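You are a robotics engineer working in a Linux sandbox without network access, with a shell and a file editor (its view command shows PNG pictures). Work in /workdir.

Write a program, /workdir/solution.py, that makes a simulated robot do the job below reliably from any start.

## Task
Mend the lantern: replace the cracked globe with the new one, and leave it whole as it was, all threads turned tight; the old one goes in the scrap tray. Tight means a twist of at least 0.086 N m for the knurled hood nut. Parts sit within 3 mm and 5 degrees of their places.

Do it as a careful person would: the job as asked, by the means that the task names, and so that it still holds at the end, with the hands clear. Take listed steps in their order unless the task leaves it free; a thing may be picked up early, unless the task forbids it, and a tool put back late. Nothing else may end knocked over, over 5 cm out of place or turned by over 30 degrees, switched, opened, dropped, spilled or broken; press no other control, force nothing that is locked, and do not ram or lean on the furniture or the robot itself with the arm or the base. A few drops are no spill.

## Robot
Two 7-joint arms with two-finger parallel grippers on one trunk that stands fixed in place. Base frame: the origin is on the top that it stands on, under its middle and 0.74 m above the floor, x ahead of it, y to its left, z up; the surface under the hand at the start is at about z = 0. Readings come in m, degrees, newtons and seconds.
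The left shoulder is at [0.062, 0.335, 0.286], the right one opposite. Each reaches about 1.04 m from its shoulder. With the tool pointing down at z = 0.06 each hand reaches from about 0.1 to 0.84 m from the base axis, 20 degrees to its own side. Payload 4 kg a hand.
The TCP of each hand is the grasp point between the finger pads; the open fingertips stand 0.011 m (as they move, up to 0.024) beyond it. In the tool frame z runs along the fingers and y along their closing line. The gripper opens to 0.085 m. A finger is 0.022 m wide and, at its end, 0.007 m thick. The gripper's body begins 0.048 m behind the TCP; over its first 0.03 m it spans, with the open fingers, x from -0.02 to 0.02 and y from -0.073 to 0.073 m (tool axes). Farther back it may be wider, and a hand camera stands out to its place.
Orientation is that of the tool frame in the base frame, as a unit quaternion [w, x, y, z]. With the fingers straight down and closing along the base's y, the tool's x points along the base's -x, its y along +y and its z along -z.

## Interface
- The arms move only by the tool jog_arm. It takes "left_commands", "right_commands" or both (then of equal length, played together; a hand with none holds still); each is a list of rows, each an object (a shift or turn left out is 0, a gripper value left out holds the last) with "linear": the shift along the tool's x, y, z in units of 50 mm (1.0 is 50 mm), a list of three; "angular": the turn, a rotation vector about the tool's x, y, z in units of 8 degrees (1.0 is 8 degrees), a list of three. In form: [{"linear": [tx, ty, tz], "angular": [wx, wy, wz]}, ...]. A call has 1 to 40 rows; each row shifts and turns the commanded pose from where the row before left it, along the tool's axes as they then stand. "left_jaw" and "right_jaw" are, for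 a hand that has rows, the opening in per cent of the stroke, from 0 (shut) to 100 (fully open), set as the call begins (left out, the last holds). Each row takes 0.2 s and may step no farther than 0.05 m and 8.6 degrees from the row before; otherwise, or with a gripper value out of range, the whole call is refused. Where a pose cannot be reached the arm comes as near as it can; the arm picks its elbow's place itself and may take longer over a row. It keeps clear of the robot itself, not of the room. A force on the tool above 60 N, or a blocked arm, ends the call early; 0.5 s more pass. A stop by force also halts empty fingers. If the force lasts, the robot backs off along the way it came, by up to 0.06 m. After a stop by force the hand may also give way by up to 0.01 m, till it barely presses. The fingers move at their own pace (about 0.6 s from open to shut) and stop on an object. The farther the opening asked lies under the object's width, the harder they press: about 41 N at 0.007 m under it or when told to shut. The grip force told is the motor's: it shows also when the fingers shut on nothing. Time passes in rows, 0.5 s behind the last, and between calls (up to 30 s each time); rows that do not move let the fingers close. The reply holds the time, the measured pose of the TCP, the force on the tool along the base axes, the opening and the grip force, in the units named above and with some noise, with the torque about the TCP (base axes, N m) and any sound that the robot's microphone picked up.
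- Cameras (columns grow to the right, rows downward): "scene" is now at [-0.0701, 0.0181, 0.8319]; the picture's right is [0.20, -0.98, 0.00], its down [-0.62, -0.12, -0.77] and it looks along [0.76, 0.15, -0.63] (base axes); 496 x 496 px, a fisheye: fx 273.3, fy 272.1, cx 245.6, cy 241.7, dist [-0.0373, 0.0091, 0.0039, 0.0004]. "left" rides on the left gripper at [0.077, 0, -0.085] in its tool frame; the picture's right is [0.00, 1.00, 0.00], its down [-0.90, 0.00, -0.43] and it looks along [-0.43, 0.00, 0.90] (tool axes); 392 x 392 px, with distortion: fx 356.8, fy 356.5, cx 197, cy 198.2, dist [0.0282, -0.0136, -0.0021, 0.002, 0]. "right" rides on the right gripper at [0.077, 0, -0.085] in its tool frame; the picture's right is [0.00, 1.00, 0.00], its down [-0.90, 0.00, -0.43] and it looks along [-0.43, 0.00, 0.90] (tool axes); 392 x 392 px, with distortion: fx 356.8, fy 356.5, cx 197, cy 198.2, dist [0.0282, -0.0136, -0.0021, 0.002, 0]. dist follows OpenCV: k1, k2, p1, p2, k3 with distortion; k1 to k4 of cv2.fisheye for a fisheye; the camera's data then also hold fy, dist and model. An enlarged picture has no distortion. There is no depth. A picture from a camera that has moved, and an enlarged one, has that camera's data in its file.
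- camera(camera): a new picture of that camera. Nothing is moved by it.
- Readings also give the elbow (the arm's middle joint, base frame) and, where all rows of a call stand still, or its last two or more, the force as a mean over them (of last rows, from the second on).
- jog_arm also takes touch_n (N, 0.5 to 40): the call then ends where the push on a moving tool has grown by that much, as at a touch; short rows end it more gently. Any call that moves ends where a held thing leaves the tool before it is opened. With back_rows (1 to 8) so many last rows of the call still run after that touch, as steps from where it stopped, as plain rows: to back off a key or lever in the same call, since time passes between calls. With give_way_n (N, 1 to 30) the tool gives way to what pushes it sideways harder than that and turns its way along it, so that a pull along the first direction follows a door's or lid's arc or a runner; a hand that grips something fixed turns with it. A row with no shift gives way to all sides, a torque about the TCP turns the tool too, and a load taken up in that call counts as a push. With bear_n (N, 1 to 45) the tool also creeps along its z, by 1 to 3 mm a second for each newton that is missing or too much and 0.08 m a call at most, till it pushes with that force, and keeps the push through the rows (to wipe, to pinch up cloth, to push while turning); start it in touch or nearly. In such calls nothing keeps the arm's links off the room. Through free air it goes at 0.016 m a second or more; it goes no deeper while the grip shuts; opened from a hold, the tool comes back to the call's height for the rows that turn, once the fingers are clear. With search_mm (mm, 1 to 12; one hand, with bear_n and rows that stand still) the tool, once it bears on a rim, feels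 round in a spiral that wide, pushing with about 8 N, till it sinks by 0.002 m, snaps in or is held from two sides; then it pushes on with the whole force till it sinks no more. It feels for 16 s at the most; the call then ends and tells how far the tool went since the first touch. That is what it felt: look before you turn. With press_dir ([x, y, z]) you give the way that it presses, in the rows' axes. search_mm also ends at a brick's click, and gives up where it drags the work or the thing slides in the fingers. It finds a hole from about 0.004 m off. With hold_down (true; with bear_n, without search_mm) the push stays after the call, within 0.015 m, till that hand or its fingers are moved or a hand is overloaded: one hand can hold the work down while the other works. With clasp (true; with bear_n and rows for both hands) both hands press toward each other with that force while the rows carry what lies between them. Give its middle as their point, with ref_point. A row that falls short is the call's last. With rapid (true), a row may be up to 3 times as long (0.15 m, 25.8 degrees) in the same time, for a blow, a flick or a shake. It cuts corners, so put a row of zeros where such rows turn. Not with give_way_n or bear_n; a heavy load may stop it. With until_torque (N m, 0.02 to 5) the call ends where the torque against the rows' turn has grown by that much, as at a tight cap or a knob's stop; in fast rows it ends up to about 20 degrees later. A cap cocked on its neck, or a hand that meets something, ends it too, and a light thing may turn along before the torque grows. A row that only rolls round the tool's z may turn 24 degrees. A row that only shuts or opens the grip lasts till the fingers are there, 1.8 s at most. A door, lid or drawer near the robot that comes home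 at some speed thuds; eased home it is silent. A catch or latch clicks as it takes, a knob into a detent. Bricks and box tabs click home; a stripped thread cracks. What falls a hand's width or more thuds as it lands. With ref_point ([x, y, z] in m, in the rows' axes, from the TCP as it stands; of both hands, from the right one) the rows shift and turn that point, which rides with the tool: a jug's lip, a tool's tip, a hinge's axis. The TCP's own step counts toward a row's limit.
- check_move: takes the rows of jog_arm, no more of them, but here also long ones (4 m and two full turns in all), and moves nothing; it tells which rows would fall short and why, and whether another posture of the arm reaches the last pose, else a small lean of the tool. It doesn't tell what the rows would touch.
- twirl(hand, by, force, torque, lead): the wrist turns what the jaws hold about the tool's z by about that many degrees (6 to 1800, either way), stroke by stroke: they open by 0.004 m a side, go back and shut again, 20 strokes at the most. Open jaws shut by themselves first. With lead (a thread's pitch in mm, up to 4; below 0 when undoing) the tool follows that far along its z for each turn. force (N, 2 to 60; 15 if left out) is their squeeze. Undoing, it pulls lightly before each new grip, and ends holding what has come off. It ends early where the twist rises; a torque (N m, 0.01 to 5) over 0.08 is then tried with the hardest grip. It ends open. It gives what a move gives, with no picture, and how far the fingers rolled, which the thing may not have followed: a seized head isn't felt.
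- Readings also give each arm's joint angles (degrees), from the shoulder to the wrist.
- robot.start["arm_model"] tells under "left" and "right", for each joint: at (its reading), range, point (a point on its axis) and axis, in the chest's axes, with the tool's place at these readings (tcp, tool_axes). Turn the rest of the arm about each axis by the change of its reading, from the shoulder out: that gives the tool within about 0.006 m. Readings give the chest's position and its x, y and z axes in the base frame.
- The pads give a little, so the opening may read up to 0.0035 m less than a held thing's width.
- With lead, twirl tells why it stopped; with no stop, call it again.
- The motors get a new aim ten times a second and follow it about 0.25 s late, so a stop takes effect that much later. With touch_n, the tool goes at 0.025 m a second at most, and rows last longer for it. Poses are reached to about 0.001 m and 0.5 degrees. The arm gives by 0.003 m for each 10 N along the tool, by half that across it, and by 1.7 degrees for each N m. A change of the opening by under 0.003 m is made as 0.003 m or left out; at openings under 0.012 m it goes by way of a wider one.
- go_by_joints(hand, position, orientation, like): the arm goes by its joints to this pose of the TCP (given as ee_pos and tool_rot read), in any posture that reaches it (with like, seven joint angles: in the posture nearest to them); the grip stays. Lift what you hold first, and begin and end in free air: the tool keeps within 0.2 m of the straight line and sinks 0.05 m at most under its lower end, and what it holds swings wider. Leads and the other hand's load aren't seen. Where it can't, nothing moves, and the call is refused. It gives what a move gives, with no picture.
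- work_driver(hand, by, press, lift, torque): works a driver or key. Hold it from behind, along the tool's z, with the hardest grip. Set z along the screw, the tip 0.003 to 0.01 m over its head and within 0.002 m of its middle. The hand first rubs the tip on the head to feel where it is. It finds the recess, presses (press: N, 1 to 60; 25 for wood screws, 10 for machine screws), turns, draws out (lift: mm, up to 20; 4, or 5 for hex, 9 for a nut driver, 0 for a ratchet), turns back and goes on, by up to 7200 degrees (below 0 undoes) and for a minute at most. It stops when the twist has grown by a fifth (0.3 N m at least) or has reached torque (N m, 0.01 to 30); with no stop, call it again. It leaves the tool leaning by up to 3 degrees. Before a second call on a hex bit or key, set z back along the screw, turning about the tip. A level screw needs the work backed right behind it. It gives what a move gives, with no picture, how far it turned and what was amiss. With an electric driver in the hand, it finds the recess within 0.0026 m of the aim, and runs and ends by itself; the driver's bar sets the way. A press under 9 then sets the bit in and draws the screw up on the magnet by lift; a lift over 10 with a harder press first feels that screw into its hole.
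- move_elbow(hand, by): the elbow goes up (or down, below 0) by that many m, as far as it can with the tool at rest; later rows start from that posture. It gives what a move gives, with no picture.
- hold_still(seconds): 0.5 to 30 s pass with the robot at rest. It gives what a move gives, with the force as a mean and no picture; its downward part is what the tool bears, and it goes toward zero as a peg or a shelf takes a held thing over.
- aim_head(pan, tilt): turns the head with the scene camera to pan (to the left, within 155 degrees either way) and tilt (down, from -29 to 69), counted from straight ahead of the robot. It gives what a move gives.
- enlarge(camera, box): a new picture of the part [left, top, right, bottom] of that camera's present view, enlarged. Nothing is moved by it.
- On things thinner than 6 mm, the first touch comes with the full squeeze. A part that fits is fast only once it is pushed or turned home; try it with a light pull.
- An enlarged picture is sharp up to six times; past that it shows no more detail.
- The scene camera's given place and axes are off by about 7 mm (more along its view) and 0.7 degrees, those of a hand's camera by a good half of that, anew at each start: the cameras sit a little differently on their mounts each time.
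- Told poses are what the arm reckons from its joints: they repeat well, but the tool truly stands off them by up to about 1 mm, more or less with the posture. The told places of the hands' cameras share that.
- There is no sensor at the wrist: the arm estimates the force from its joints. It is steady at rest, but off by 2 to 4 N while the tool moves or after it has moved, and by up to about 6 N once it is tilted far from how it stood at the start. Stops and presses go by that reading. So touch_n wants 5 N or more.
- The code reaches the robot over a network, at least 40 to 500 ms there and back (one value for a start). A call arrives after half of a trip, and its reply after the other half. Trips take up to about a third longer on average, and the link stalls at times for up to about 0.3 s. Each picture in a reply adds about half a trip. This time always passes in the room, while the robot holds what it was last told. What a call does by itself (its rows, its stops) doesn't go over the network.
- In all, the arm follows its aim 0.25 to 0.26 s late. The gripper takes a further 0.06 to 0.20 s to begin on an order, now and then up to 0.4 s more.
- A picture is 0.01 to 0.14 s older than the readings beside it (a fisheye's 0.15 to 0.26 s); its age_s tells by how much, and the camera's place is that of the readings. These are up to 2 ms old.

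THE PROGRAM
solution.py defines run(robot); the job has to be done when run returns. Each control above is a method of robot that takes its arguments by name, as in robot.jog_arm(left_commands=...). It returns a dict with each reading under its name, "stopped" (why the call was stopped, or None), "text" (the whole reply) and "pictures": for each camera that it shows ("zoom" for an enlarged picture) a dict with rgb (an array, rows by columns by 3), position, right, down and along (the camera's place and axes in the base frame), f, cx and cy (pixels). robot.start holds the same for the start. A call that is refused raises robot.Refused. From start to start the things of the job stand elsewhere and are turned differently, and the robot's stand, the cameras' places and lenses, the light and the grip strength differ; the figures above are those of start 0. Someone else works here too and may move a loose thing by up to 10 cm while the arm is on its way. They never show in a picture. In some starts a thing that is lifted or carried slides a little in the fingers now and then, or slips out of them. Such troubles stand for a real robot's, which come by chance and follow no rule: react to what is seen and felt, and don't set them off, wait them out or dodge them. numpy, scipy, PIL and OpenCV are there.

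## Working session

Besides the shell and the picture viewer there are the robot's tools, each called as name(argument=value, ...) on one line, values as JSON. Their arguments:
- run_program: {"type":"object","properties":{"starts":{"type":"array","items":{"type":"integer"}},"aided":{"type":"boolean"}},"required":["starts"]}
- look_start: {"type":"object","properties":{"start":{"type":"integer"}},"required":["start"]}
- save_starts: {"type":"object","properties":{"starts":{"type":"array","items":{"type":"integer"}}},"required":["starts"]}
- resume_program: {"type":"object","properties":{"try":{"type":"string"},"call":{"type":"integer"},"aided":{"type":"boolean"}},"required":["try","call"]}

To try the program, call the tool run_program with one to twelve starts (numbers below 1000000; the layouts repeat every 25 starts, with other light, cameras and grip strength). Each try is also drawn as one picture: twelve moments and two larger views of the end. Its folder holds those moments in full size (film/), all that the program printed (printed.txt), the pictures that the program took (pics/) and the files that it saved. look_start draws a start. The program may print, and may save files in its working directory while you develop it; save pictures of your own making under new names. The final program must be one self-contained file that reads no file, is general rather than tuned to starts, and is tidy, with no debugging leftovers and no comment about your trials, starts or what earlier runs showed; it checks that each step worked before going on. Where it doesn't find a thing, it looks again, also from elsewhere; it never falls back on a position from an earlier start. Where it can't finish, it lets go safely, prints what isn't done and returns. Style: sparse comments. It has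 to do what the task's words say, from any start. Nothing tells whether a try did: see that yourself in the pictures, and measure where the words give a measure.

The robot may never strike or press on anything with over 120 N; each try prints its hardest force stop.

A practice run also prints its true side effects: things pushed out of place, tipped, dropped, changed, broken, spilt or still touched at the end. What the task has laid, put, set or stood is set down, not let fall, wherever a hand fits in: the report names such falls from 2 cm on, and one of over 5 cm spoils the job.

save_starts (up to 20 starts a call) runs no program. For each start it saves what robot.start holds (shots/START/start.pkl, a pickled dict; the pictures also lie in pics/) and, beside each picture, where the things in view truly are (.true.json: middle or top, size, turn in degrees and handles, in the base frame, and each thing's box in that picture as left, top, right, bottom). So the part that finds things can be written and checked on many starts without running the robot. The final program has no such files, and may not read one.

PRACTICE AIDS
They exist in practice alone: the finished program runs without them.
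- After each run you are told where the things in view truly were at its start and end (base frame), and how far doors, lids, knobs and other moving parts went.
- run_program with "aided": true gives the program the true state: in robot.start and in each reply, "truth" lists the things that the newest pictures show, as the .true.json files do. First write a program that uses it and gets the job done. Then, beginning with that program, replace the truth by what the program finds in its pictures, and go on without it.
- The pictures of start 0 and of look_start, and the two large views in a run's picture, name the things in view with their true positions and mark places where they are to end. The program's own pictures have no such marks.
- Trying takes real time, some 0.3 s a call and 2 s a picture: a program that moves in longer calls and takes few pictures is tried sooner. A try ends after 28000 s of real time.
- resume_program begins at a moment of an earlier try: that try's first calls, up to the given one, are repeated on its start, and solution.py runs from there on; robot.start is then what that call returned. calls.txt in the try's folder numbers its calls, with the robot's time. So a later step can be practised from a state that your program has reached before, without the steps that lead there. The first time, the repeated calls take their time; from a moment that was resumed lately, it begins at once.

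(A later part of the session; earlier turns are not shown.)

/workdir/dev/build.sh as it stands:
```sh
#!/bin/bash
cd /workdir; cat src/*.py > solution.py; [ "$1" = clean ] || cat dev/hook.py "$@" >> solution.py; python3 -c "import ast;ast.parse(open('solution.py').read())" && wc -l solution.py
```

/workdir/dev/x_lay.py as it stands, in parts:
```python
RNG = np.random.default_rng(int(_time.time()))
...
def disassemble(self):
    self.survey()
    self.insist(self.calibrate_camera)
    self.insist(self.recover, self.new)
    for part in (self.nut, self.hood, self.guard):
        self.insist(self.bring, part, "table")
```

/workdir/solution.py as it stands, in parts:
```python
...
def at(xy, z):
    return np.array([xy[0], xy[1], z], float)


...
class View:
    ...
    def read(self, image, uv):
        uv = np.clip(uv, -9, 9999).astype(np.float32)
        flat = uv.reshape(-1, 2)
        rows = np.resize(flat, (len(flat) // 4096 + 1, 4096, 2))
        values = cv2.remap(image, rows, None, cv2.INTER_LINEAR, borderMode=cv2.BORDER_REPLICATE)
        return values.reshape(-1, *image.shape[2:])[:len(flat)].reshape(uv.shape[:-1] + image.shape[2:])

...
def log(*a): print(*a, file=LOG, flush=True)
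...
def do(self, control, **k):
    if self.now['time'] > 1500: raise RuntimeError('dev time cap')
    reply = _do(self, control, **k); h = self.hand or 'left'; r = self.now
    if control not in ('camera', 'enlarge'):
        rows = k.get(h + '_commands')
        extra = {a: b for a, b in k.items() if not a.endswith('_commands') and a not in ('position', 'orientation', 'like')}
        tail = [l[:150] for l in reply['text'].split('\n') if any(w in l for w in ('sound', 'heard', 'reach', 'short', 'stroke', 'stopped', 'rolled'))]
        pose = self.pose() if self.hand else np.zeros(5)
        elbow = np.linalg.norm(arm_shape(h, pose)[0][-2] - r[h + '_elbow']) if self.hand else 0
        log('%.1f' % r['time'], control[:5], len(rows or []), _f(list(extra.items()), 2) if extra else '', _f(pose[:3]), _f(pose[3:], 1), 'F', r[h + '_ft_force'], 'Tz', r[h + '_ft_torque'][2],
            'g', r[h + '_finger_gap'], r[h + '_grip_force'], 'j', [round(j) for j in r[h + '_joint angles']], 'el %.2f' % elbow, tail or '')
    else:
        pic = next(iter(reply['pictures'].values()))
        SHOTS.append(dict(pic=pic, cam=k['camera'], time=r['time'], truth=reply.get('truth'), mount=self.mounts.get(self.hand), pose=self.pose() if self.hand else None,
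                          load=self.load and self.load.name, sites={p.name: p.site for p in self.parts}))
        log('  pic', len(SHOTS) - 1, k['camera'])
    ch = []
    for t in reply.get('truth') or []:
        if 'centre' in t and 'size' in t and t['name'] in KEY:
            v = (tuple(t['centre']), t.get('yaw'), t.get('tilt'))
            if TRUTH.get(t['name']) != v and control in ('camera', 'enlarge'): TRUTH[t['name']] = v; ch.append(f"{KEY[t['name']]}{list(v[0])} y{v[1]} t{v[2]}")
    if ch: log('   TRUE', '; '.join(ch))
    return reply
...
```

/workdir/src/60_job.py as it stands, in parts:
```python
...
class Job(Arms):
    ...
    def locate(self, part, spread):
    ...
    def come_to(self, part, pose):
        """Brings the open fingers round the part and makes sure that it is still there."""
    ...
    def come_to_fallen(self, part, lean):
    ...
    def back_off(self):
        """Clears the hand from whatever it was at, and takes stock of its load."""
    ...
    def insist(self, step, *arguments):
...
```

```bash
cd /workdir && sed -n 1,330p src/60_job.py
```

```text
# ---------------------------------------------------------------- the job

HOVER = 0.07
SURE = 0.5
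TWIST = 0.25
UPRIGHT = (0, 6)
LEANS = UPRIGHT + (14, 22, 35, 50, 58, 65, -15, -30)


def outline(rings, place, spread):
    return np.concatenate([place + (r.radius + spread + 0.007) * unit(np.arange(0, 360, 30)) + r.height * UP for r in rings])


class Job(Arms):
    def __init__(self, robot):
        super().__init__(robot)
        self.burner = Part("lantern", BASE, 0.057, 0.085, 0, 0, 0, 0)
        self.nut = Part("nut", NUT, 0.0135, 0.0135, 0.168, 0.028, 0.025, 0.015, (0, -10))
        self.hood = Part("hood", HOOD, 0.0435, 0.027, 0.142, 0.04, 0.033, 0.02, UPRIGHT)
        self.guard = Part("guard", GUARD, 0.031, 0.068, 0.076, 0.068, 0.0605, 0.052, LEANS, FALLEN_GUARD)
        self.old = Part("cracked globe", SOOTY, 0.0255, 0.065, 0.076, 0.06, 0.0505, 0.045, LEANS, FALLEN_SOOTY)
        self.new = Part("new globe", GLASS, 0.0255, 0.065, 0.076, 0.06, 0.0505, 0.045, LEANS, FALLEN_GLASS)
        self.parts = [self.nut, self.hood, self.guard, self.old, self.new]
        self.burner.site, self.new.site = "table", "lost"
        self.room = self.overview = self.fitter = None
        self.grip_lean = self.grip_turn = 0
        self.head_error = np.zeros(3)
        self.trying, self.failed, self.tight = None, [], False

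    # ---- finding things

    def look_down(self):
        self.overview = View(self.do("camera", camera="scene")["pictures"]["scene"])
        self.overview.eye = self.overview.eye + self.head_error
        return self.overview

    def zoom_down(self, points):
        view = View(self.do("enlarge", camera="scene", box=box_round(self.overview, points))["pictures"]["zoom"])
        view.eye = view.eye + self.head_error
        return view

    def survey(self):
        for hand in SIDE:
            self.posture(hand, PARKED)
        for pan, tilt in ((0, 62), (0, 52), (25, 62), (-25, 62)):
            self.do("aim_head", pan=pan, tilt=tilt)
            view = self.look_down()
            _, table = find_table(view)
            scores, (leaflet, lantern, tray) = zip(*(find(view, table) for find in (find_leaflet, find_lantern, find_tray)))
            if min(scores) > 0.42:
                break
        else:
            raise Trouble("the lantern, its leaflet and the tray were not all seen")
        self.burner.place, self.new.place = lantern.middle, table.middle
        self.room = Room(table, leaflet, tray, self.burner, self.parts)
        self.search_from_head(self.new, SURE)
        self.room.note_clutter(view)

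    def locate_tray(self):
        for _ in range(2):
            score, tray = find_tray(self.look_down(), self.room.table)
            if score > 0.55:
                break
            self.withdraw()
        if score < 0.42:
            raise Trouble("the tray is not to be seen")
        self.room.tray = tray

    def candidates(self, part, view, places):
        """The likeliest of those places on the table for the part, standing or lying."""
        skip = (part, "tray", "lantern") if part is self.burner else (part, "tray")
        places = places[view.inside(view.pixels(places + part.rings[0].height * UP), 4)]
        places = places[self.room.table.within(places, TABLE_SIZE) > 0.015]
        places = places[self.room.distance(places + 0.005 * UP, skip) > part.radius - 0.025]
        if len(places) < 10:
            return []
        likely = [(*peak, False) for peak in peaks(ring_scores(view, part.rings, places, 0.0016), places, 2)]
        if part.tube and part.dropped:
            scores = np.max([part.tube.scores(view, places[::3], turn, 0.003) for turn in range(0, 360, 15)], 0)
            likely += [(*peak, True) for peak in peaks(scores, places[::3], 2)]
        return likely

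    def sighting(self, part, place, lying, look, free="xy"):
        """How well the part shows near that place in a closer look, where, and how it lies."""
        if lying:
            return part.tube.fit(look(place + grid(0.06, 0.06) + part.radius * UP), place)
        view = look(outline(part.rings, place, 0.014))
        found, _, share = find_rings(view, part.rings, place + grid(0.009, 0.0015), free=free)
        return share, found, None

    def believe(self, part, sightings, sure):
        share, found, lying = max(sightings, key=lambda sighting: sighting[0], default=(0, None, None))
        if share > sure:
            in_tray = self.room.tray.within(found, TRAY_SIZE) > 0.01
            part.site, part.place, part.lying = "tray" if in_tray else "table", at(found, TRAY_FLOOR * in_tray), lying
        return share > sure

    def search_from_head(self, part, sure):
        likely = []
        for u, v in itertools.product((-0.42, 0, 0.42), (-0.2, 0.2)):
            view = self.zoom_down(self.room.table.world(grid(0.24, 0.24) + [u, v, 0.03]))
            likely += self.candidates(part, view, self.room.table.world(grid(0.225, 0.003) + [u, v, 0]))
        likely.sort(key=lambda candidate: -candidate[0])
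        likely = [c for c in likely if not c[2]][:3] + [c for c in likely if c[2]][:3]
        return self.believe(part, [self.sighting(part, place, lying, self.zoom_down) for _, place, lying in likely], sure)

    def search_from_hand(self, part, spot, sure):
        lenses = []
        for hand in [self.hand] if self.load else SIDE:
            for lean in [self.grip_lean] if self.load else (0, 25, 50):
                poses = drawn_back(make_poses(at(spot, 0.03), bearing(hand, spot) + np.arange(-90, 91, 45), lean), 0.24)
                strain = self.room.strain(hand, poses, self.load) + lean / 100 + (hand != self.hand)
                lenses.append((strain.min(), hand, poses[strain.argmin()]))
        strain, hand, pose = min(lenses, key=lambda lens: lens[0])
        if strain >= BLOCKED:
            return False
        self.use(hand)
        self.travel(pose)
        likely = self.candidates(part, self.look(), at(spot, 0) + grid(0.22, 0.0025))
        return self.believe(part, [self.sighting(part, place, lying, self.look, "xyz") for _, place, lying in likely], sure)

    def search_on_lantern(self, part):
        self.use(self.fitter)
        self.travel(self.lookout())
        return self.inspect(part)

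    def inspect(self, part):
        """Tells whether the part is on the lantern, and notes if it does not sit right there."""
        self.locate(self.burner, 0.015)
        seat = at(self.burner.place, part.seat)
        view = self.look(outline(part.rings, seat + 0.005 * UP, 0.01))
        found, _, share = find_rings(view, part.rings, seat + grid(0.003, 0.0015), free="xyz")
        high = NUT_STARTS - part.seat if part is self.nut else 0
        if share > SURE and np.linalg.norm((found - seat)[:2]) < 0.0028 and -0.003 < (found - seat)[2] < high + 0.003:
            part.site, part.astray = "lantern", False
            return True
        places = np.concatenate([seat + grid(0.012, 0.0015) + z * UP for z in np.arange(0, 0.031, 0.003)])
        found, _, share = find_rings(view, part.rings, places, free="pose")
        part.site, part.place, part.astray = ("lantern", found, True) if share > 0.4 else ("lost", seat, False)
        return part.astray

    def search(self, part):
        """Looks where it was last, then from the head, then over the whole table from the hands."""
        last = at(part.place, 0)
        if part.place[2] > 0.05 and np.linalg.norm(last - self.burner.place) < 0.05 and self.search_on_lantern(part):
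            return
        spots = sorted(table_places(self.room.table, 0.2, 0.12), key=lambda spot: np.linalg.norm(spot - last))
        for sure in (0.67, SURE):
            if self.search_from_hand(part, last, sure):
                return
            if not self.load:
                self.use(None)
                if self.search_from_head(part, sure):
                    return
            if any(self.search_from_hand(part, spot, sure) for spot in spots):
                return
        raise Trouble(f"the {part.name} is nowhere to be seen")

    def recover(self, part):
        if part.site == "lost":
            self.search(part)

    def see(self, rings, place, spread, free="xy"):
        """Where the hand's camera sees a thing near that place, or None."""
        view = self.look(outline(rings, place, spread))
        found, _, share = find_rings(view, rings, place + grid(spread, 0.0015), free=free if self.hand in self.mounts else "xyz")
        if share > SURE:
            return found if free == "xyz" else at(found, place[2])

    def locate(self, part, spread):
        place = self.room.place_of(part)
        if part.lying is None:
            found = self.see(part.rings, place, spread)
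        else:
            share, found, part.lying = self.sighting(part, place, True, self.look)
            found = found if share > SURE else None
        if found is None:
            part.site, part.place = "lost", place
            raise Trouble(f"the {part.name} is not where it was")
        part.place = found
        if np.linalg.norm(found - place) > 0.03:
            raise Trouble(f"the {part.name} stands elsewhere")

    def see_held(self):
        """Where the held part's underside is, and by how much it leans toward the camera."""
        part, pose = self.load, self.pose()
        place, axes = pose[:3] - part.grasp(self.grip_lean) * UP, tool_axes(pose)
        if self.grip_lean < -10:  # its rim is then out of the picture
            return place, 0.0
        shifts = np.array(list(itertools.product(np.arange(-9, 10, 1.5), (-3, -1.5, 0, 1.5, 3), np.arange(-8, 15, 2)))) / 1000
        view = self.look(outline(part.rings, place, 0.006))
        found, _, share = find_rings(view, part.rings, place + shifts @ axes.T, free="xyz")
        leaning, axis, share_leaning = fit_rings(view, part.rings, found, "pose")
        slope = np.degrees(np.arcsin(axis @ unit(pose[3])))
        if abs(slope) > 3 and share_leaning > max(SURE, share + 0.05):
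            return leaning, slope
        return (found if share > 0.35 else place), 0.0

    def calibrate_camera(self):
        """Learns how the camera sits on the hand from three sides of the lantern."""
        rings = BASE + raised(BRIM, self.hood.seat) + raised(NUT[:2], self.nut.seat)
        self.recover(self.burner)
        rough = self.burner.place
        self.choose_fitter()
        self.use(self.fitter)
        self.travel(self.lookout())
        self.locate(self.burner, 0.04)
        views, pose = [], self.lookout()
        low, high = self.stroke(self.hand, pose[:3])
        for turn in ((low + high) / 2, high, low):
            self.travel(make_poses(pose, turn, 0))
            views.append(self.look(outline(rings, self.burner.place, 0.004)))
        place, error, spread = calibrate(views, rings, self.burner.place)
        if spread > 0.0007:
            raise Trouble("the views of the lantern do not agree")
        self.correct_head(place - rough)
        self.burner.place, self.mounts[self.hand] = place, error

    def correct_head(self, error):
        self.head_error = error
        for frame in (self.room.table, self.room.leaflet, self.room.tray):
            frame.middle = frame.middle + error
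        self.new.place = self.new.place + error
        self.room.clutter = [(x + error[0], y + error[1], *size) for x, y, *size in self.room.clutter]

    # ---- planning

    def lookout(self):
        """A pose over the lantern, or as near to that as is easily reached."""
        radius, way, *_ = to_polar(self.hand, np.r_[self.burner.place, 0, 0])
        point = from_polar(self.hand, np.array([min(radius, 0.66), way, 0.24, 0, 0]))[:3]
        return make_poses(point, np.mean(self.stroke(self.hand, point)), 0)

    def stroke(self, hand, point=None):
        """The widest range of turns that the hand is free to take over the lantern."""
        point = at(self.burner.place, 0.2) if point is None else point
        turns = bearing(hand, point) + np.arange(-MAX_ROLL, MAX_ROLL + 1, 5)
        strain = self.room.strain(hand, make_poses(point, turns, 0), skip=(self.burner, "lantern"))
        free = strain < min(strain.min() + 0.5, BLOCKED)
        runs = [[turn for turn, _ in run] for ok, run in itertools.groupby(zip(turns, free), lambda pair: pair[1]) if ok]
        widest = max(runs, key=len, default=turns[:1])
        return widest[0], widest[-1]

    def above(self, part, site, poses):
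        """From where a grip is begun, and where the part is carried off from."""
        if site == "lantern":
            high = shifted(poses, 0)
            high[..., 2] = max(0.22, ROD_TOP + 0.012 + part.grasp(0))
            return high, high
        return drawn_back(poses, HOVER), shifted(poses, (0.05 if poses[..., 4].flat[0] else HOVER) * UP)

    def grip_cost(self, part, site, hand, poses):
        skip = {"lantern": (self.burner, "lantern"), "tray": ("tray",)}.get(site, ()) + (part,)
        cost = sum(self.room.strain(hand, p, skip=skip) for p in (poses, *self.above(part, site, poses))) / 3
        for failed in self.failed:
            off = poses - failed
            cost = cost + (np.linalg.norm(off[..., :3], axis=-1) < 0.02) * (np.abs(wrap(off[..., 3:])).sum(-1) < 25)
        return cost

    def grips(self, part, site, places, hand, lean, liked=None):
        """For each place, the cost of the best way to hold the part there, and that pose."""
        way = bearing(hand, places)[:, None]
        if abs(lean) > 10 or lean == UPRIGHT[-1]:
            turns = way + (np.arange(-60, 61, 20) if lean < 0 else np.array([0, -20, 20] if 10 < lean < 40 else [0]))
        else:
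            turns = way + wrap((way if liked is None else liked) + np.arange(0, 360, 20) - way)
        poses = make_poses(places[:, None] + part.grasp(lean) * UP, turns, lean)
        cost = self.grip_cost(part, site, hand, poses) + abs(lean) / 80 + 0.1 * (np.abs(turns - way) / (90 if lean < 10 else 15)) ** 3
        if liked is not None:
            cost = cost + 0.25 * ramp(np.abs(wrap(turns - liked)), 0, 20)
        if site == "lantern" and (lean not in UPRIGHT or hand != self.fitter):
            cost = cost + BLOCKED
        return cost.min(1), poses[np.arange(len(places)), cost.argmin(1)]

    def taking(self, part, hand, lean):
        """The cost and pose of the best grip where the part is, such that it stands upright at that lean."""
        if part.lying is None:
            cost, poses = self.grips(part, part.site, self.room.place_of(part)[None], hand, lean)
        else:
            tops = part.lying + np.array([0] if part is self.guard else [0, 180])
            points = part.place + (part.grasp(lean) - part.height / 2) * unit(tops) + (part.radius + 0.003) * UP
            poses = make_poses(points, tops + 180 * (lean < 0), lean - np.copysign(90, lean))
            cost = self.grip_cost(part, part.site, hand, poses)
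        return cost.min(), poses[cost.argmin()]

    def goals(self, part, site):
        """The places that would do at a site, and what speaks against each."""
        if site == "lantern":
            return at(self.burner.place, part.seat)[None], np.zeros(1)
        if site == "tray":
            offsets = grid(0.028, 0.007) * [1, 0.5, 0]
            return self.room.tray.world(offsets + TRAY_FLOOR * UP), 12 * np.linalg.norm(offsets, axis=1)
        places = table_places(self.room.table, 0.03, 0.1)
        clear = np.minimum(self.room.distance(places + 0.01 * UP, (part,)), self.room.to_ends(places) + 0.03) - part.radius
        reach, apart = (np.linalg.norm((places - point)[:, :2], axis=1) for point in (SHOULDER[self.fitter], self.burner.place))
        cost = ramp(clear, 0.15, 0.04) ** 2 + ramp(reach, 0.55, 0.7) ** 2 + np.abs(apart - 0.22)
        keep = (clear > 0.04) & (places[:, 0] > 0.05)
        return places[keep], cost[keep]

    def route(self, part, goal):
        """The hand, the lean and the next stop; a stop on the table is made where one grip does not do."""
        ways = list(itertools.product(SIDE, part.leans))
        if self.load is part:
            taking = {way: BLOCKED * (way != (self.hand, self.grip_lean)) for way in ways}
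        else:
            taking = {way: self.taking(part, *way)[0] + 0.4 * (way[0] != self.hand) for way in ways}
        firsts = [way for way in ways if taking[way] < BLOCKED / 3]
        places, against = self.goals(part, goal)
        giving = {way: self.grips(part, goal, places, *way)[0] + against
                  for way in ways if goal == "tray" or way[0] == self.fitter and way[1] in UPRIGHT}
        routes = [(taking[way] + giving[way].min(), *way, goal, places[giving[way].argmin()])
                  for way in firsts if way in giving]
        if min((route[0] for route in routes), default=BLOCKED) > 1.6:
            spots, against = self.goals(part, "table")
            seconds = [way for way in giving if giving[way].min() < BLOCKED / 3]
            resting = {way: self.grips(part, "table", spots, *way)[0] for way in {*firsts, *seconds}}
            for first, second in itertools.product(firsts, seconds):
                cost = resting[first] + resting[second] + against
                total = taking[first] + cost.min() + giving[second].min() + 0.8 + 0.4 * (first[0] != second[0])
                routes.append((total, *first, "table", spots[cost.argmin()]))
        cost, *route = min(routes, key=lambda route: route[0], default=[BLOCKED])
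        if cost >= BLOCKED / 3:
            raise Trouble(f"no hand can bring the {part.name} to the {goal}")
        return route

    def choose_fitter(self):
        """The hand that works on the lantern."""
        costs = {}
        for self.fitter in SIDE:
            low, high = self.stroke(self.fitter)
```

```bash
cd /workdir && sed -n '331,$p' src/60_job.py; cat dev/x_lay.py dev/x_lay1.py
```

```text
            on_lantern = sum(min(self.grips(part, "lantern", self.goals(part, "lantern")[0], self.fitter, lean)[0][0]
                                 for lean in part.leans[:2]) for part in (self.nut, self.guard, self.old))
            errands = [self.grips(self.old, "tray", self.goals(self.old, "tray")[0], self.fitter, 0)[0].min(),
                       self.grips(self.new, "table", self.new.place[None], self.fitter, 0)[0][0]]
            costs[self.fitter] = on_lantern + np.minimum(errands, 1).sum() + (250 - high + low) / 100
            costs[self.fitter] += 10 * max(to_polar(self.fitter, np.r_[self.burner.place, 0, 0])[0] - 0.66, 0)
        self.fitter = min(costs, key=costs.get)

    # ---- moving things

    def travel(self, goal, **options):
        sag = arm_shape(self.hand, self.pose())[0][-2, 2] - self.reading("elbow")[2]
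        if sag > 0.04:
            self.do("move_elbow", hand=self.hand, by=float(sag))
        stopped = self.follow(self.room.path(self.hand, self.pose(), goal, self.load), **options)
        if stopped:
            raise Trouble(stopped)

    def withdraw(self):
        """Takes the hand up and back, out of the head's view."""
        if self.hand:
            way = -SIDE[self.hand] * READY[0]
            self.travel(make_poses(at(SHOULDER[self.hand] + 0.385 * unit(way), 0.42), way, self.pose()[4] * bool(self.load)))

    def use(self, hand):
        if hand == self.hand:
            return
        if self.hand:
            self.withdraw()
            self.posture(self.hand, PARKED)
        self.hand = hand
        if hand:
            self.posture(hand, READY)

    def come_to(self, part, pose):
        """Brings the open fingers round the part and makes sure that it is still there."""
        site, lean = part.site, pose[4]
        self.travel(self.above(part, site, pose)[0], opening=part.opening)
        if site == "lantern":
            self.locate(self.burner, 0.015)
            place = self.room.place_of(part)
            found = self.see(part.rings, place, 0.006, "xyz" if part is self.nut else "xy")
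            place = place if found is None else found
        else:
            self.locate(part, 0.035)
            place = part.place
        pose = np.r_[place + part.grasp(lean) * UP, pose[3:]]
        self.settle(self.above(part, site, pose)[0], 0.001)
        if self.feel(pose, 0.005) > 0.003:
            raise Trouble(f"the fingers met something over the {part.name}")
        found = self.see(part.rings, place, 0.005) if lean >= -10 else place
        if found is None and site != "lantern":
            raise Trouble(f"the {part.name} is not between the fingers")
        pose = shifted(pose, 0 if found is None else found - place)
        self.settle(pose, 0.0006)
        return pose

    def come_to_fallen(self, part, lean):
        self.travel(drawn_back(self.taking(part, self.hand, lean)[1], HOVER), opening=0.085)
        self.locate(part, 0.035)
        cost, pose = self.taking(part, self.hand, lean)
        if cost >= BLOCKED / 3 or abs(wrap(pose[3] - self.pose()[3])) > 30:
            raise Trouble(f"the {part.name} lies otherwise")
        self.settle(drawn_back(pose, HOVER), 0.001)
        if self.feel(pose, 0.005) > 0.003:
            raise Trouble(f"the fingers met something over the {part.name}")

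    def pick(self, part, hand, lean):
        self.use(hand)
        site, pose = part.site, self.taking(part, hand, lean)[1]
        self.trying = pose
        if part is self.nut and site == "lantern":
            self.unscrew()
        else:
            self.come_to(part, pose) if part.lying is None else self.come_to_fallen(part, lean)
            self.grip(part.shut)
            if not self.holds(part):
                self.grip(part.opening)
                part.site, part.place = "lost", self.room.place_of(part)
                raise Trouble(f"the fingers missed the {part.name}")
        pose, self.trying, self.failed = np.r_[self.pose()[:4], pose[4]], None, []
        self.load, self.grip_lean, self.grip_turn = part, lean, pose[3]
        part.site, part.astray, part.lying = "hand", False, None
        self.move(self.above(part, site, pose)[1], 0.012)
        self.check_load()

    def line_up(self, place):
        """The pose that would bring the held part upright to that place."""
        for _ in range(3):
            self.check_load()
            found, slope = self.see_held()
            pose = self.pose()
            if not slope:
                break
            self.move(pose + [0, 0, 0, 0, slope])
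        return shifted(pose, place - found)

    def put(self, part, site, place):
        liked = self.grip_turn - part.turned
        pose = self.grips(part, site, place[None], self.hand, self.grip_lean, liked)[1][0]
        if part is self.nut and site == "lantern":
            pose[3] = self.stroke(self.hand)[1]
        self.travel(self.above(part, site, pose)[1])
        if site == "lantern":
            place = self.seat(part)
        else:
            pose = self.line_up(place)
            self.move(np.r_[pose[:2], self.pose()[2], pose[3:]])
            if self.feel(pose, 0.004, 0.009) > 0.009:
                self.room.clutter += [(*place[:2], 0.03, 0.03)] * (site == "table")
                raise Trouble(f"something is in the way of the {part.name}")
        self.check_load()
        pose = self.pose()
        part.site, part.place, part.turned = site, place, wrap(part.turned + pose[3] - self.grip_turn)
        self.load = None
        if part is self.nut and site == "lantern":
            return
        self.grip(min(part.opening, part.width + 0.02))
        self.move(self.above(part, site, pose)[0], 0.015)
        if site != "lantern":
            self.locate(part, 0.008)
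        elif not self.inspect(part) or part.astray:
            raise Trouble(f"the {part.name} does not sit right")

    def seat(self, part):
        """Lowers the held part over the rod to its seat."""
        high = self.pose()[2]
        for nudge in [0 * UP, 0 * UP, *circle(0.0012, 0, 4), *circle(0.0024, 0, 6)]:
            self.locate(self.burner, 0.015)
            place = at(self.burner.place, NUT_STARTS if part is self.nut else part.seat)
            pose = self.line_up(place + nudge)
            self.settle(np.r_[pose[:2], min(high, pose[2] - place[2] + ROD_TOP + 0.006), pose[3:]])
            if self.feel(pose, 0.003, 0.004) < (0.0017 if part is self.nut else 0.0025):
                return place
            self.move(np.r_[self.pose()[:2], high, pose[3:]], 0.012)
        raise Trouble(f"the {part.name} does not go onto its seat")

    def back_off(self):
        """Clears the hand from whatever it was at, and takes stock of its load."""
        if not self.hand:
            return
        pose = self.pose()
        if self.trying is not None:
            self.failed, self.trying = self.failed + [self.trying], None
        if self.load and not self.holds(self.load):
            self.load.site, self.load.place, self.load.dropped = "lost", pose[:3], True
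            self.load = None
        if not self.load:
            self.grip(min(0.085, max(self.reading("finger_gap") + 0.01, 0.06)))
        over_lantern = np.linalg.norm((pose[:3] - self.burner.place)[:2]) < 0.07 and abs(pose[4]) < 12
        rise = 0.255 - pose[2] if over_lantern else min(0.14 - pose[2], HOVER)
        if rise > 0.005:
            self.follow(self.steps(pose, shifted(pose, rise * UP) if self.load else drawn_back(pose, rise), 0.012))

    def bring(self, part, goal):
        for _ in range(4):
            self.recover(self.burner)
            self.recover(part)
            if part.site == goal and not part.astray:
                return
            if goal == "tray":
                self.locate_tray()
            hand, lean, site, place = self.route(part, goal)
            if self.load is not part:
                self.pick(part, hand, lean)
            self.put(part, site, place)
        raise Trouble(f"the {part.name} does not get to the {goal}")

    # ---- the nut

    def centre_on_nut(self, place, turn, within):
        place = at(place, np.clip(place[2], self.nut.seat, NUT_STARTS))
        self.settle(make_poses(place + self.nut.grasp(0) * UP, turn, 0), within)
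        return place

    def regrip_nut(self, turn):
        """Turns the open fingers back and centres them on the nut; gives its height over its seat."""
        self.roll_to(turn)
        place = self.centre_on_nut(self.pose()[:3] - self.nut.grasp(0) * UP, turn, 0.003)
        found = self.see(NUT, place, 0.005, "xyz")
        if found is None:
            self.nut.site, self.nut.place = "lost", place
            raise Trouble("the nut is not between the fingers")
        self.centre_on_nut(found, turn, 0.0008)
        return found[2] - self.nut.seat

    def come_to_nut(self, turn):
        pose = self.come_to(self.nut, make_poses(self.room.place_of(self.nut) + self.nut.grasp(0) * UP, turn, 0))
        return pose[2] - self.nut.grasp(0) - self.nut.seat

    def wrench(self, step, count, **options):
        """Turns the nut while bearing down on it, so that the lantern does not turn along."""
        return self.jog([{}] * 3 + [{"angular": [0.0, 0.0, step / 8]}] * count, bear_n=10, **options)

    def unscrew(self):
        low, high = self.stroke(self.hand)
        height = self.come_to_nut(low)
        if height < 0.002:
            self.grip(self.nut.shut)
            self.wrench(-4, 11)
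            self.grip(self.nut.width + 0.014)
            height = self.regrip_nut(low)
        near_end = height > NUT_STARTS - self.nut.seat - 0.0025
        if near_end:
            self.regrip_nut(low + 60)
        for _ in range(int(4000 / (high - low))):
            if near_end:  # a nut at rest at the very end of its thread locks: it needs a run-up
                self.grip(self.nut.shut)
                self.roll_to(low)
            self.do("twirl", hand=self.hand, by=low - high + 10, force=20, lead=-PITCH)
            if self.holds(self.nut):
                return
            near_end = height > NUT_STARTS - self.nut.seat - 0.0025
            height = self.regrip_nut(low + 60 * near_end)
        raise Trouble("the nut does not come off")

    def tighten(self):
        """Turns on a little; the nut is tight if the twist stops it and twice more lets it go no farther."""
        self.grip(self.nut.shut)
        turns = [self.pose()[3]]
        while len(turns) < 8 and self.wrench(2, 16, until_torque=TWIST) and self.holds(self.nut):
            turns.append(self.pose()[3])
            if len(turns) > 3 and wrap(turns[-3] - turns[-1]) < 9:
                return True
        self.grip(self.nut.width + 0.014)
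        return False

    def fasten(self):
        self.bring(self.nut, "lantern")
        low, high = self.stroke(self.hand)
        if not self.holds(self.nut):
            self.come_to_nut(high)
        for _ in range(int(4000 / (high - low)) + 4):
            self.do("twirl", hand=self.hand, by=high - low - 10, force=20, lead=PITCH, torque=0.06)
            if self.regrip_nut(high) < 0.002:
                self.tight = self.tighten()
                if self.tight:
                    return self.back_off()
                self.regrip_nut(high)
        self.nut.place, self.nut.astray = self.room.place_of(self.nut), True
        raise Trouble("the nut does not go tight")

    # ---- the whole

    def insist(self, step, *arguments):
        for left in range(6, -1, -1):
            try:
                return step(*arguments)
            except Trouble as trouble:
                self.back_off()
                if not left:
                    raise
                print("trying again:", trouble)

    def check_scrap(self):
        self.use(None)
        self.locate_tray()
        if self.old.site == "tray":
            sighting = self.sighting(self.old, self.old.place, self.old.lying is not None, self.zoom_down)
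            if not self.believe(self.old, [sighting], SURE):
                self.old.site = "lost"
        self.bring(self.old, "tray")
        self.use(None)

    def mend(self):
        self.survey()
        self.insist(self.calibrate_camera)
        self.insist(self.recover, self.new)
        for part in (self.nut, self.hood, self.guard):
            self.insist(self.bring, part, "table")
        self.insist(self.bring, self.old, "tray")
        for part in (self.new, self.guard, self.hood):
            self.insist(self.bring, part, "lantern")
        self.insist(self.fasten)
        self.insist(self.check_scrap)

    def give_up(self):
        """Sets down what is held, takes the hand away and tells what is not done."""
        try:
            if self.load:
                self.bring(self.load, "table")
            self.use(None)
        except Trouble as trouble:
            print("could not clear the hand away:", trouble)
        for part in self.parts:
            goal = "tray" if part is self.old else "lantern"
            if part.site != goal or part.astray:
                print(f"not done: the {part.name} is not in its place at the {goal}")
        if not self.tight:
            print("not done: the nut has not been turned tight")


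def run(robot):
    job = Job(robot)
    try:
        job.mend()
    except Trouble as trouble:
        print("giving up:", trouble)
        job.give_up()
RNG = np.random.default_rng(int(_time.time()))
def lay(self, part):
    """dev: lays a part on its side at a random turn"""
    hand = self.fitter
    if self.load: self.bring(part, 'table')
    self.recover(part)
    spots, against = self.goals(part, 'table')
    cost = against + sum(self.grips(part, 'table', spots, hand, l)[0] for l in (0, 58))
    spot = spots[cost.argmin()]
    h, lean, _, _ = self.route(part, 'tray')
    if part.site != 'table' or self.grips(part, 'table', part.place[None], hand, 58)[0][0] > 3:
        self.pick(part, h, lean); self.put(part, 'table', spot)
    self.pick(part, hand, 58)
    self.move(shifted(self.pose(), 0.06 * UP))
    spots, against = self.goals(part, 'table')
    for _ in range(300):
        spot = spots[(against + RNG.uniform(0, 0.5, len(spots))).argmin()]
        pose = make_poses(spot + (part.radius) * UP, bearing(hand, spot) + RNG.uniform(-135, 135), -32)
        if self.room.strain(hand, np.array([pose, shifted(pose, 0.1 * UP), drawn_back(pose, 0.07)])).max() < 1.5: break
    self.travel(shifted(pose, 0.1 * UP)); self.move(shifted(pose, 0.02 * UP))
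    self.feel(pose, 0.004, 0.009); self.load = None
    self.grip(0.085); self.move(drawn_back(self.pose(), 0.08)); self.move(shifted(self.pose(), 0.03 * UP))
    part.site, part.place = 'table', at(pose[:3] - 0.015 * unit(pose[3]), 0)
    log('## LAID', part.name, _f(part.place), 'top toward', pose[3])
    return pose[3]
def disassemble(self):
    self.survey()
    self.insist(self.calibrate_camera)
    self.insist(self.recover, self.new)
    for part in (self.nut, self.hood, self.guard):
        self.insist(self.bring, part, "table")
def mend(self):
    disassemble(self)
    laid = {}
    for part in (self.guard, self.old, self.new):
        try: laid[part] = self.insist(lay, self, part)
        except Trouble as t: log('## lay failed', t); self.back_off()
    for part, top in laid.items():
        for k in range(5):
            for _ in range(200):
                spot = part.place + at(RNG.uniform(-0.09, 0.09, 2), 0) * (k > 1)
                pose = drawn_back(make_poses(at(spot, 0.03), bearing(self.hand, spot) + RNG.uniform(-90, 90), 0), 0.24 if k else 0.12)
                if self.room.strain(self.hand, pose) < 1: break
            try: self.travel(pose)
            except Trouble: continue
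            self.look(); SHOTS[-1]['laid'] = {p.name: (p.place, t) for p, t in laid.items()}
            self.look(part.place + grid(0.05, 0.05) + 0.03 * UP); SHOTS[-1]['laid'] = SHOTS[-2]['laid']; SHOTS[-1]['aim'] = part.name
    self.use(None); self.look_down()
    for part in laid:
        for half in (0.2, 0.06):
            self.zoom_down(part.place + grid(half, half) + 0.03 * UP); SHOTS[-1]['laid'] = {p.name: (p.place, t) for p, t in laid.items()}; SHOTS[-1]['head_error'] = self.head_error
Job.mend = mend
```

```bash
cd /workdir && python3 - <<'E'
import re
p='src/60_job.py'; s=open(p).read()
s=s.replace("""            self.come_to(part, pose) if part.lying is None else self.come_to_fallen(part, lean)
""","""            if part.lying is None:
                self.come_to(part, pose)
            else:
                self.come_to_fallen(part, lean)
""")
s=s.replace("""        self.locate(self.burner, 0.015)
        seat = at(self.burner.place, part.seat)
""","""        self.locate(self.burner, 0.015)
        seat, part.lying = at(self.burner.place, part.seat), None
""")
open(p,'w').write(s)
E
cat > dev/x_lay2.py <<'E'
def mend(self):
    disassemble(self)
    for part in [(self.guard, self.new), (self.old, self.new), (self.guard, self.old)][int(RNG.integers(3))]:
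        try:
            self.insist(lay, self, part)
            part.site, part.dropped, part.place = 'lost', True, at(part.place + at(RNG.uniform(-0.04, 0.04, 2), 0), 0.15)
            self.insist(self.recover, part)
        except Trouble as t: log('## lay failed', t); self.back_off()
    log('## MEND')
    self.insist(self.bring, self.old, "tray")
    for part in (self.new, self.guard, self.hood):
        self.insist(self.bring, part, "lantern")
    self.insist(self.fasten)
    self.insist(self.check_scrap)
Job.mend = mend
E
dev/build.sh dev/x_lay.py dev/x_lay2.py; sed -i "s/if self.now\['time'\] > 1500/if self.now['time'] > 2200/" solution.py; cat dev/lg.sh dev/ctx.sh dev/fmt.sh; ls runs | tail
```

```text
1502 solution.py
#!/bin/bash
# compact log view: lg.sh run [sed range]
grep -v '^  pic\|^   fit\|= stroke\|>> use\|= regrip' /workdir/runs/$1/log.txt | sed -e 's/ j \[[^]]*\] el/ el/' -e 's/the commanded pose is.*//' -e 's/the force on the tool changed by as much as was asked/TOUCH/' -e 's/stopped in row/row/' -e 's/(\(left\|right\) hand)//' -e 's/(hand, [a-z]*), //' -e 's/, (force, 20), (lead, [-0-9.]*)//' -e 's/fingers rolled/rolled/' -e 's/jog_a /j/' -e 's/\[0\./[./g' -e 's/, 0\./ ./g' -e 's/, -0\./ -./g' -e 's/, / /g' | cut -c1-${3:-200} | sed -n "${2:-1,\$}p"
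#!/bin/bash
# ctx.sh run before after : log round the first trouble
f=/workdir/runs/$1/log.txt; l=$(grep -n '!!' $f | sed -n "${4:-1}p" | cut -d: -f1)
sed -n "$((l-$2)),$((l+$3))p" $f | grep -v '>> use\|= stroke' | sed -e 's/ j \[[^]]*\] el/ el/' -e 's/, / /g' -e 's/the commanded pose is.*//' -e 's/the force on the tool changed by as much as was asked/TOUCH/' -e 's/jog_a /j/' -e 's/\[0\./[./g' -e 's/ 0\./ ./g' -e 's/ -0\./ -./g' | cut -c1-190
#!/bin/bash
grep -v '^  pic\|^   fit\|= stroke\|= see\|= feel\|>> use' | sed -e 's/, / /g' -e 's/the commanded pose.*//' -e 's/ j \[[^]]*\] el/ el/' -e 's/jog_a /j/' -e 's/\[0\./[./g' -e 's/ 0\./ ./g' -e 's/ -0\./ -./g' -e 's/(hand [a-z]*) //' -e 's/ (force 20) (lead [-0-9.]*)//' -e 's/the force on the tool changed by as much as was asked/TOUCH/' | cut -c1-${1:-190}
026_start420
026_start424
027_start425
027_start427
027_start444
027_start446
028_start450
028_start452
028_start455
028_start468
```

run_program(starts=[475,477,481,486], aided=true)

```text
start 475: the program ran to its end; ended at 1042 s after 369 calls; force stops 0; side effects: none; picture: runs/029_start475/film.png
truly, at the start (base frame, m): lantern burner middle [0.404, 0.038, 0.089], turned -91.0 degrees; new globe middle [0.413, 0.283, 0.033], turned 56.0 degrees; globe guard middle [0.404, 0.038, 0.11], turned -91.0 degrees; lantern hood middle [0.404, 0.038, 0.155], turned -91.0 degrees; knurled hood nut middle [0.404, 0.038, 0.175], turned -91.0 degrees; cracked globe middle [0.404, 0.038, 0.109], turned -91.0 degrees; scrap tray top [0.36, -0.27, 0.004], turned -90.0 degrees; scrap tray middle [0.36, -0.27, 0.013], turned -90.0 degrees; lantern leaflet middle [0.657, -0.129, 0.133], turned -98.0 degrees
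truly, at the end (base frame, m): lantern burner middle [0.404, 0.038, 0.089], turned -92.0 degrees; new globe middle [0.405, 0.037, 0.109], turned 44.0 degrees; globe guard middle [0.405, 0.037, 0.11], turned -93.0 degrees; lantern hood middle [0.404, 0.038, 0.155], turned -92.0 degrees; knurled hood nut middle [0.404, 0.038, 0.175], turned -170.0 degrees; cracked globe middle [0.359, -0.263, 0.037], turned -165.0 degrees; scrap tray top [0.36, -0.27, 0.004], turned -90.0 degrees
truly, parts that move: starch caddy lid turns from 0 (shut) to 105 (open) degrees: -0 at the start, -0 to -0 on the way, -0 at the end
trying again: the cracked globe is not where it was

start 477: the program ran to its end; ended at 1072 s after 382 calls; force stops 0; side effects: none; picture: runs/029_start477/film.png
truly, at the start (base frame, m): lantern burner middle [0.417, 0.054, 0.089], turned 44.0 degrees; new globe middle [0.254, -0.088, 0.033], turned -116.0 degrees; globe guard middle [0.417, 0.054, 0.11], turned 44.0 degrees; lantern hood middle [0.417, 0.054, 0.155], turned 44.0 degrees; knurled hood nut middle [0.417, 0.054, 0.175], turned 44.0 degrees; cracked globe middle [0.417, 0.054, 0.109], turned 44.0 degrees; scrap tray top [0.72, 0.01, 0.004], turned 0.0 degrees; lantern leaflet middle [0.563, 0.312, 0.133], turned 5.0 degrees
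truly, at the end (base frame, m): lantern burner middle [0.418, 0.054, 0.089], turned 42.0 degrees; new globe middle [0.419, 0.054, 0.109], turned -108.0 degrees; globe guard middle [0.418, 0.054, 0.11], turned 42.0 degrees; lantern hood middle [0.418, 0.054, 0.155], turned 42.0 degrees; knurled hood nut middle [0.418, 0.054, 0.175], turned -55.0 degrees; cracked globe middle [0.711, 0.014, 0.037], turned 76.0 degrees; scrap tray top [0.72, 0.01, 0.004], turned 0.0 degrees
truly, parts that move: starch caddy lid turns from 0 (shut) to 105 (open) degrees: -0 at the start, -0 to -0 on the way, -0 at the end
trying again: the new globe is not where it was

start 481: the program ran to its end; ended at 565 s after 220 calls; force stops 0; side effects: none; picture: runs/029_start481/film.png
truly, at the start (base frame, m): lantern burner middle [0.302, 0.157, 0.089], turned -121.0 degrees; new globe middle [0.242, 0.313, 0.033], turned 162.0 degrees; globe guard middle [0.302, 0.157, 0.11], turned -121.0 degrees; lantern hood middle [0.302, 0.157, 0.155], turned -121.0 degrees; knurled hood nut middle [0.302, 0.157, 0.175], turned -121.0 degrees; cracked globe middle [0.302, 0.157, 0.109], turned -121.0 degrees; scrap tray top [0.064, -0.163, 0.004], turned -135.0 degrees; lantern leaflet middle [0.509, -0.064, 0.133], turned -132.0 degrees
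truly, at the end (base frame, m): lantern burner middle [0.302, 0.157, 0.089], turned -121.0 degrees; new globe middle [0.274, 0.012, 0.025], turned 82.0 degrees; globe guard middle [0.312, -0.345, 0.034], turned 78.0 degrees; lantern hood middle [0.121, 0.142, 0.014], turned -121.0 degrees; knurled hood nut middle [0.207, -0.027, 0.007], turned -163.0 degrees; cracked globe middle [0.235, -0.241, 0.025], turned -35.0 degrees; scrap tray top [0.064, -0.163, 0.004], turned -135.0 degrees
truly, parts that move: starch caddy lid turns from 0 (shut) to 105 (open) degrees: -0 at the start, -0 to -0 on the way, -0 at the end
trying again: the cracked globe lies otherwise
trying again: no hand can bring the cracked globe to the tray
trying again: no hand can bring the cracked globe to the tray
trying again: no hand can bring the cracked globe to the tray
trying again: no hand can bring the cracked globe to the tray
trying again: no hand can bring the cracked globe to the tray
giving up: no hand can bring the cracked globe to the tray
not done: the nut is not in its place at the lantern
not done: the hood is not in its place at the lantern
not done: the guard is not in its place at the lantern
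not done: the cracked globe is not in its place at the tray
not done: the new globe is not in its place at the lantern
not done: the nut has not been turned tight

start 486: the program ran to its end; ended at 1128 s after 515 calls; force stops 0; side effects: none; picture: runs/029_start486/film.png
truly, at the start (base frame, m): lantern burner middle [0.233, 0.302, 0.089], turned -65.0 degrees; new globe middle [0.218, 0.013, 0.033], turned -98.0 degrees; globe guard middle [0.233, 0.302, 0.11], turned -65.0 degrees; lantern hood middle [0.233, 0.302, 0.155], turned -65.0 degrees; knurled hood nut middle [0.233, 0.302, 0.175], turned -65.0 degrees; cracked globe middle [0.233, 0.302, 0.109], turned -65.0 degrees; scrap tray top [0.31, -0.32, 0.004], turned -90.0 degrees; starch caddy lid middle [0.259, 0.563, 0.094], turned to -0.0 degrees (shut 0.0, open 105.0); lantern leaflet middle [0.581, -0.037, 0.133], turned -86.0 degrees; starch caddy middle [0.26, 0.56, 0.045], turned -167.0 degrees
truly, at the end (base frame, m): lantern burner middle [0.232, 0.301, 0.089], turned 119.0 degrees; new globe middle [0.232, 0.301, 0.109], turned -117.0 degrees; globe guard middle [0.233, 0.302, 0.11], turned 118.0 degrees; lantern hood middle [0.232, 0.301, 0.155], turned 118.0 degrees; knurled hood nut middle [0.232, 0.301, 0.175], turned -28.0 degrees; cracked globe middle [0.32, -0.313, 0.037], turned 110.0 degrees; scrap tray top [0.31, -0.32, 0.004], turned -90.0 degrees
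truly, parts that move: starch caddy lid turns from 0 (shut) to 105 (open) degrees: -0 at the start, -0 to -0 on the way, -0 at the end
trying again: the guard is not between the fingers
trying again: the guard is not where it was
trying again: no clear way
trying again: stopped in row 6 (right hand): the held thing left the tool; the commanded pose is now the measured one
```

```bash
cd /workdir && grep -n '!!\|##' runs/029_start481/log.txt | head -20; l=$(grep -n '## MEND' runs/029_start481/log.txt | cut -d: -f1); sed -n "$((l-12)),$((l+50))p" runs/029_start481/log.txt | sed -e 's/ j \[[^]]*\] el/ el/' -e 's/, / /g' | cut -c1-200
```

```text
299:## LAID cracked globe [0.2185, -0.23, 0.0] top toward 54.434660897429175
373:## LAID new globe [0.276, 0.0176, 0.0] top toward -7.974385765354235
390:## MEND
406:!! trying again: the cracked globe lies otherwise
412:!! trying again: no hand can bring the cracked globe to the tray
418:!! trying again: no hand can bring the cracked globe to the tray
424:!! trying again: no hand can bring the cracked globe to the tray
430:!! trying again: no hand can bring the cracked globe to the tray
436:!! trying again: no hand can bring the cracked globe to the tray
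442:!! giving up: no hand can bring the cracked globe to the tray
446:!! not done: the nut is not in its place at the lantern
447:!! not done: the hood is not in its place at the lantern
448:!! not done: the guard is not in its place at the lantern
449:!! not done: the cracked globe is not in its place at the tray
450:!! not done: the new globe is not in its place at the lantern
451:!! not done: the nut has not been turned tight
   TRUE N[0.274 0.012 0.025] y82.0 t90
  pic 56 right
   fit GLASS [0.1714 0.1228 -0.0086] share 0.33
  = sighting (new globe [0.1704 0.1249 0.0] False method xyz) -> (0.3306 [0.1714 0.1228 -0.0086] None)
  pic 57 right
   fit GLASS [0.1658 0.1066 -0.0062] share 0.31
  = sighting (new globe [0.1679 0.1024 0.0] False method xyz) -> (0.3149 [0.1658 0.1066 -0.0062] None)
  pic 58 right
  = sighting (new globe [0.2754 0.0149 0.0] True method xyz) -> (0.8894 [0.2744 0.0109 0.0] 532)
  pic 59 right
  = sighting (new globe [0.2579 -0.0001 0.0] True method xyz) -> (0.9134 [0.2739 0.0109 0.0] 532)
  = believe (new globe ((0.3306 [0.1714 0.1228 -0.0086] None) (0.3149 [0.1658 0.1066 -0.0062] None) (0.8894 [0.2744 0.0109 0.0] 532) (0.9134 [0.2739 0.0109 0.0] 532)) 0.67) -> True
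## MEND
>> bring (cracked globe tray)
  pic 60 scene
   TRAY 0.84 [0.0652 -0.1694 0.0] 42
  = route (cracked globe tray) -> (left 65 table [0.2272 -0.2603 0.0])
>> pick (cracked globe left 65)
>> use (left)
513.0 jog_a 17  [0.4112 -0.1718 0.4208] [24.8 0.0] F [1.0 0.2 -0.1] Tz -0.06 g 0.0853 0.0 el 0.00 
515.8 go_by 0 ((hand right)) [0.3596 -0.2827 0.8409] [10.0 60.0] F [0.6 -1.4 -0.4] Tz -0.01 g 0.0853 0.1 el 0.00 
518.4 go_by 0 ((hand left)) [0.4083 0.1734 0.445] [-25.0 -0.1] F [-0.5 2.0 1.0] Tz 0.03 g 0.0713 0.1 el 0.00 
525.6 jog_a 32 ((left_jaw 100.0)) [0.2615 -0.2057 0.0911] [56.1 -24.9] F [1.4 2.3 0.1] Tz -0.15 g 0.0853 0.1 el 0.01 
  pic 61 left
  = sighting (cracked globe [0.2361 -0.2426 0.0] True method) -> (0.6655 [0.2291 -0.2416 0.0] 230)
>> back_off ()
527.3 jog_a 3 ((left_jaw 100.0)) [0.2612 -0.2055 0.0915] [56.1 -24.9] F [1.2 2.2 0.0] Tz -0.15 g 0.0853 0.1 el 0.01 
529.0 jog_a 5  [0.2746 -0.1877 0.1362] [56.1 -24.9] F [0.6 1.3 -0.7] Tz 0.01 g 0.0853 0.0 el 0.01 
!! trying again: the cracked globe lies otherwise
>> bring (cracked globe tray)
  pic 62 scene
   TRAY 0.83 [0.0652 -0.1694 0.0] 42
>> back_off ()
533.5 jog_a 3 ((left_jaw 100.0)) [0.2738 -0.188 0.1356] [56.1 -24.9] F [0.6 1.2 -0.7] Tz 0.01 g 0.0853 0.1 el 0.01 
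!! trying again: no hand can bring the cracked globe to the tray
>> bring (cracked globe tray)
  pic 63 scene
   TRAY 0.84 [0.0652 -0.1694 0.0] 42
>> back_off ()
537.7 jog_a 3 ((left_jaw 100.0)) [0.2738 -0.1879 0.1356] [56.1 -24.9] F [0.6 1.1 -0.8] Tz 0.0 g 0.0853 0.1 el 0.01 
!! trying again: no hand can bring the cracked globe to the tray
>> bring (cracked globe tray)
  pic 64 scene
   TRAY 0.84 [0.0652 -0.1694 0.0] 42
>> back_off ()
542.1 jog_a 3 ((left_jaw 100.0)) [0.2738 -0.1879 0.1356] [56.1 -24.9] F [0.7 1.2 -0.8] Tz 0.0 g 0.0853 0.0 el 0.01 
!! trying again: no hand can bring the cracked globe to the tray
>> bring (cracked globe tray)
  pic 65 scene
   TRAY 0.84 [0.0652 -0.1694 0.0] 42
>> back_off ()
546.5 jog_a 3 ((left_jaw 100.0)) [0.2738 -0.1879 0.1356] [56.1 -24.9] F [0.7 1.2 -0.8] Tz 0.01 g 0.0853 0.0 el 0.01 
!! trying again: no hand can bring the cracked globe to the tray
>> bring (cracked globe tray)
  pic 66 scene
   TRAY 0.84 [0.0652 -0.1694 0.0] 42
>> back_off ()
550.7 jog_a 3 ((left_jaw 100.0)) [0.2738 -0.1879 0.1356] [56.1 -24.9] F [0.7 1.2 -0.8] Tz 0.02 g 0.0853 0.0 el 0.01 
!! trying again: no hand can bring the cracked globe to the tray
>> bring (cracked globe tray)
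  pic 67 scene
   TRAY 0.84 [0.0652 -0.1694 0.0] 42
>> back_off ()
```

```bash
cd /workdir && grep -n 'TRUE.*B\[' runs/029_start486/log.txt | grep -o '^[0-9]*\|B\[[^;]*' | paste - - | head -60; grep -n '!!\|##' runs/029_start486/log.txt
```

```text
5	B[0.233, 0.302, 0.089] y-65.0 t0
204	B[0.232, 0.301, 0.089] y119.0 t0
353:!! trying again: the guard is not between the fingers
364:!! trying again: the guard is not where it was
463:## LAID guard [0.3391, -0.013, 0.0] top toward 43.491835841567585
529:!! trying again: no clear way
571:## LAID new globe [0.1952, -0.1088, 0.0] top toward 65.09822769955275
588:## MEND
825:!! trying again: stopped in row 6 (right hand): the held thing left the tool; the commanded pose is now the measured one
```

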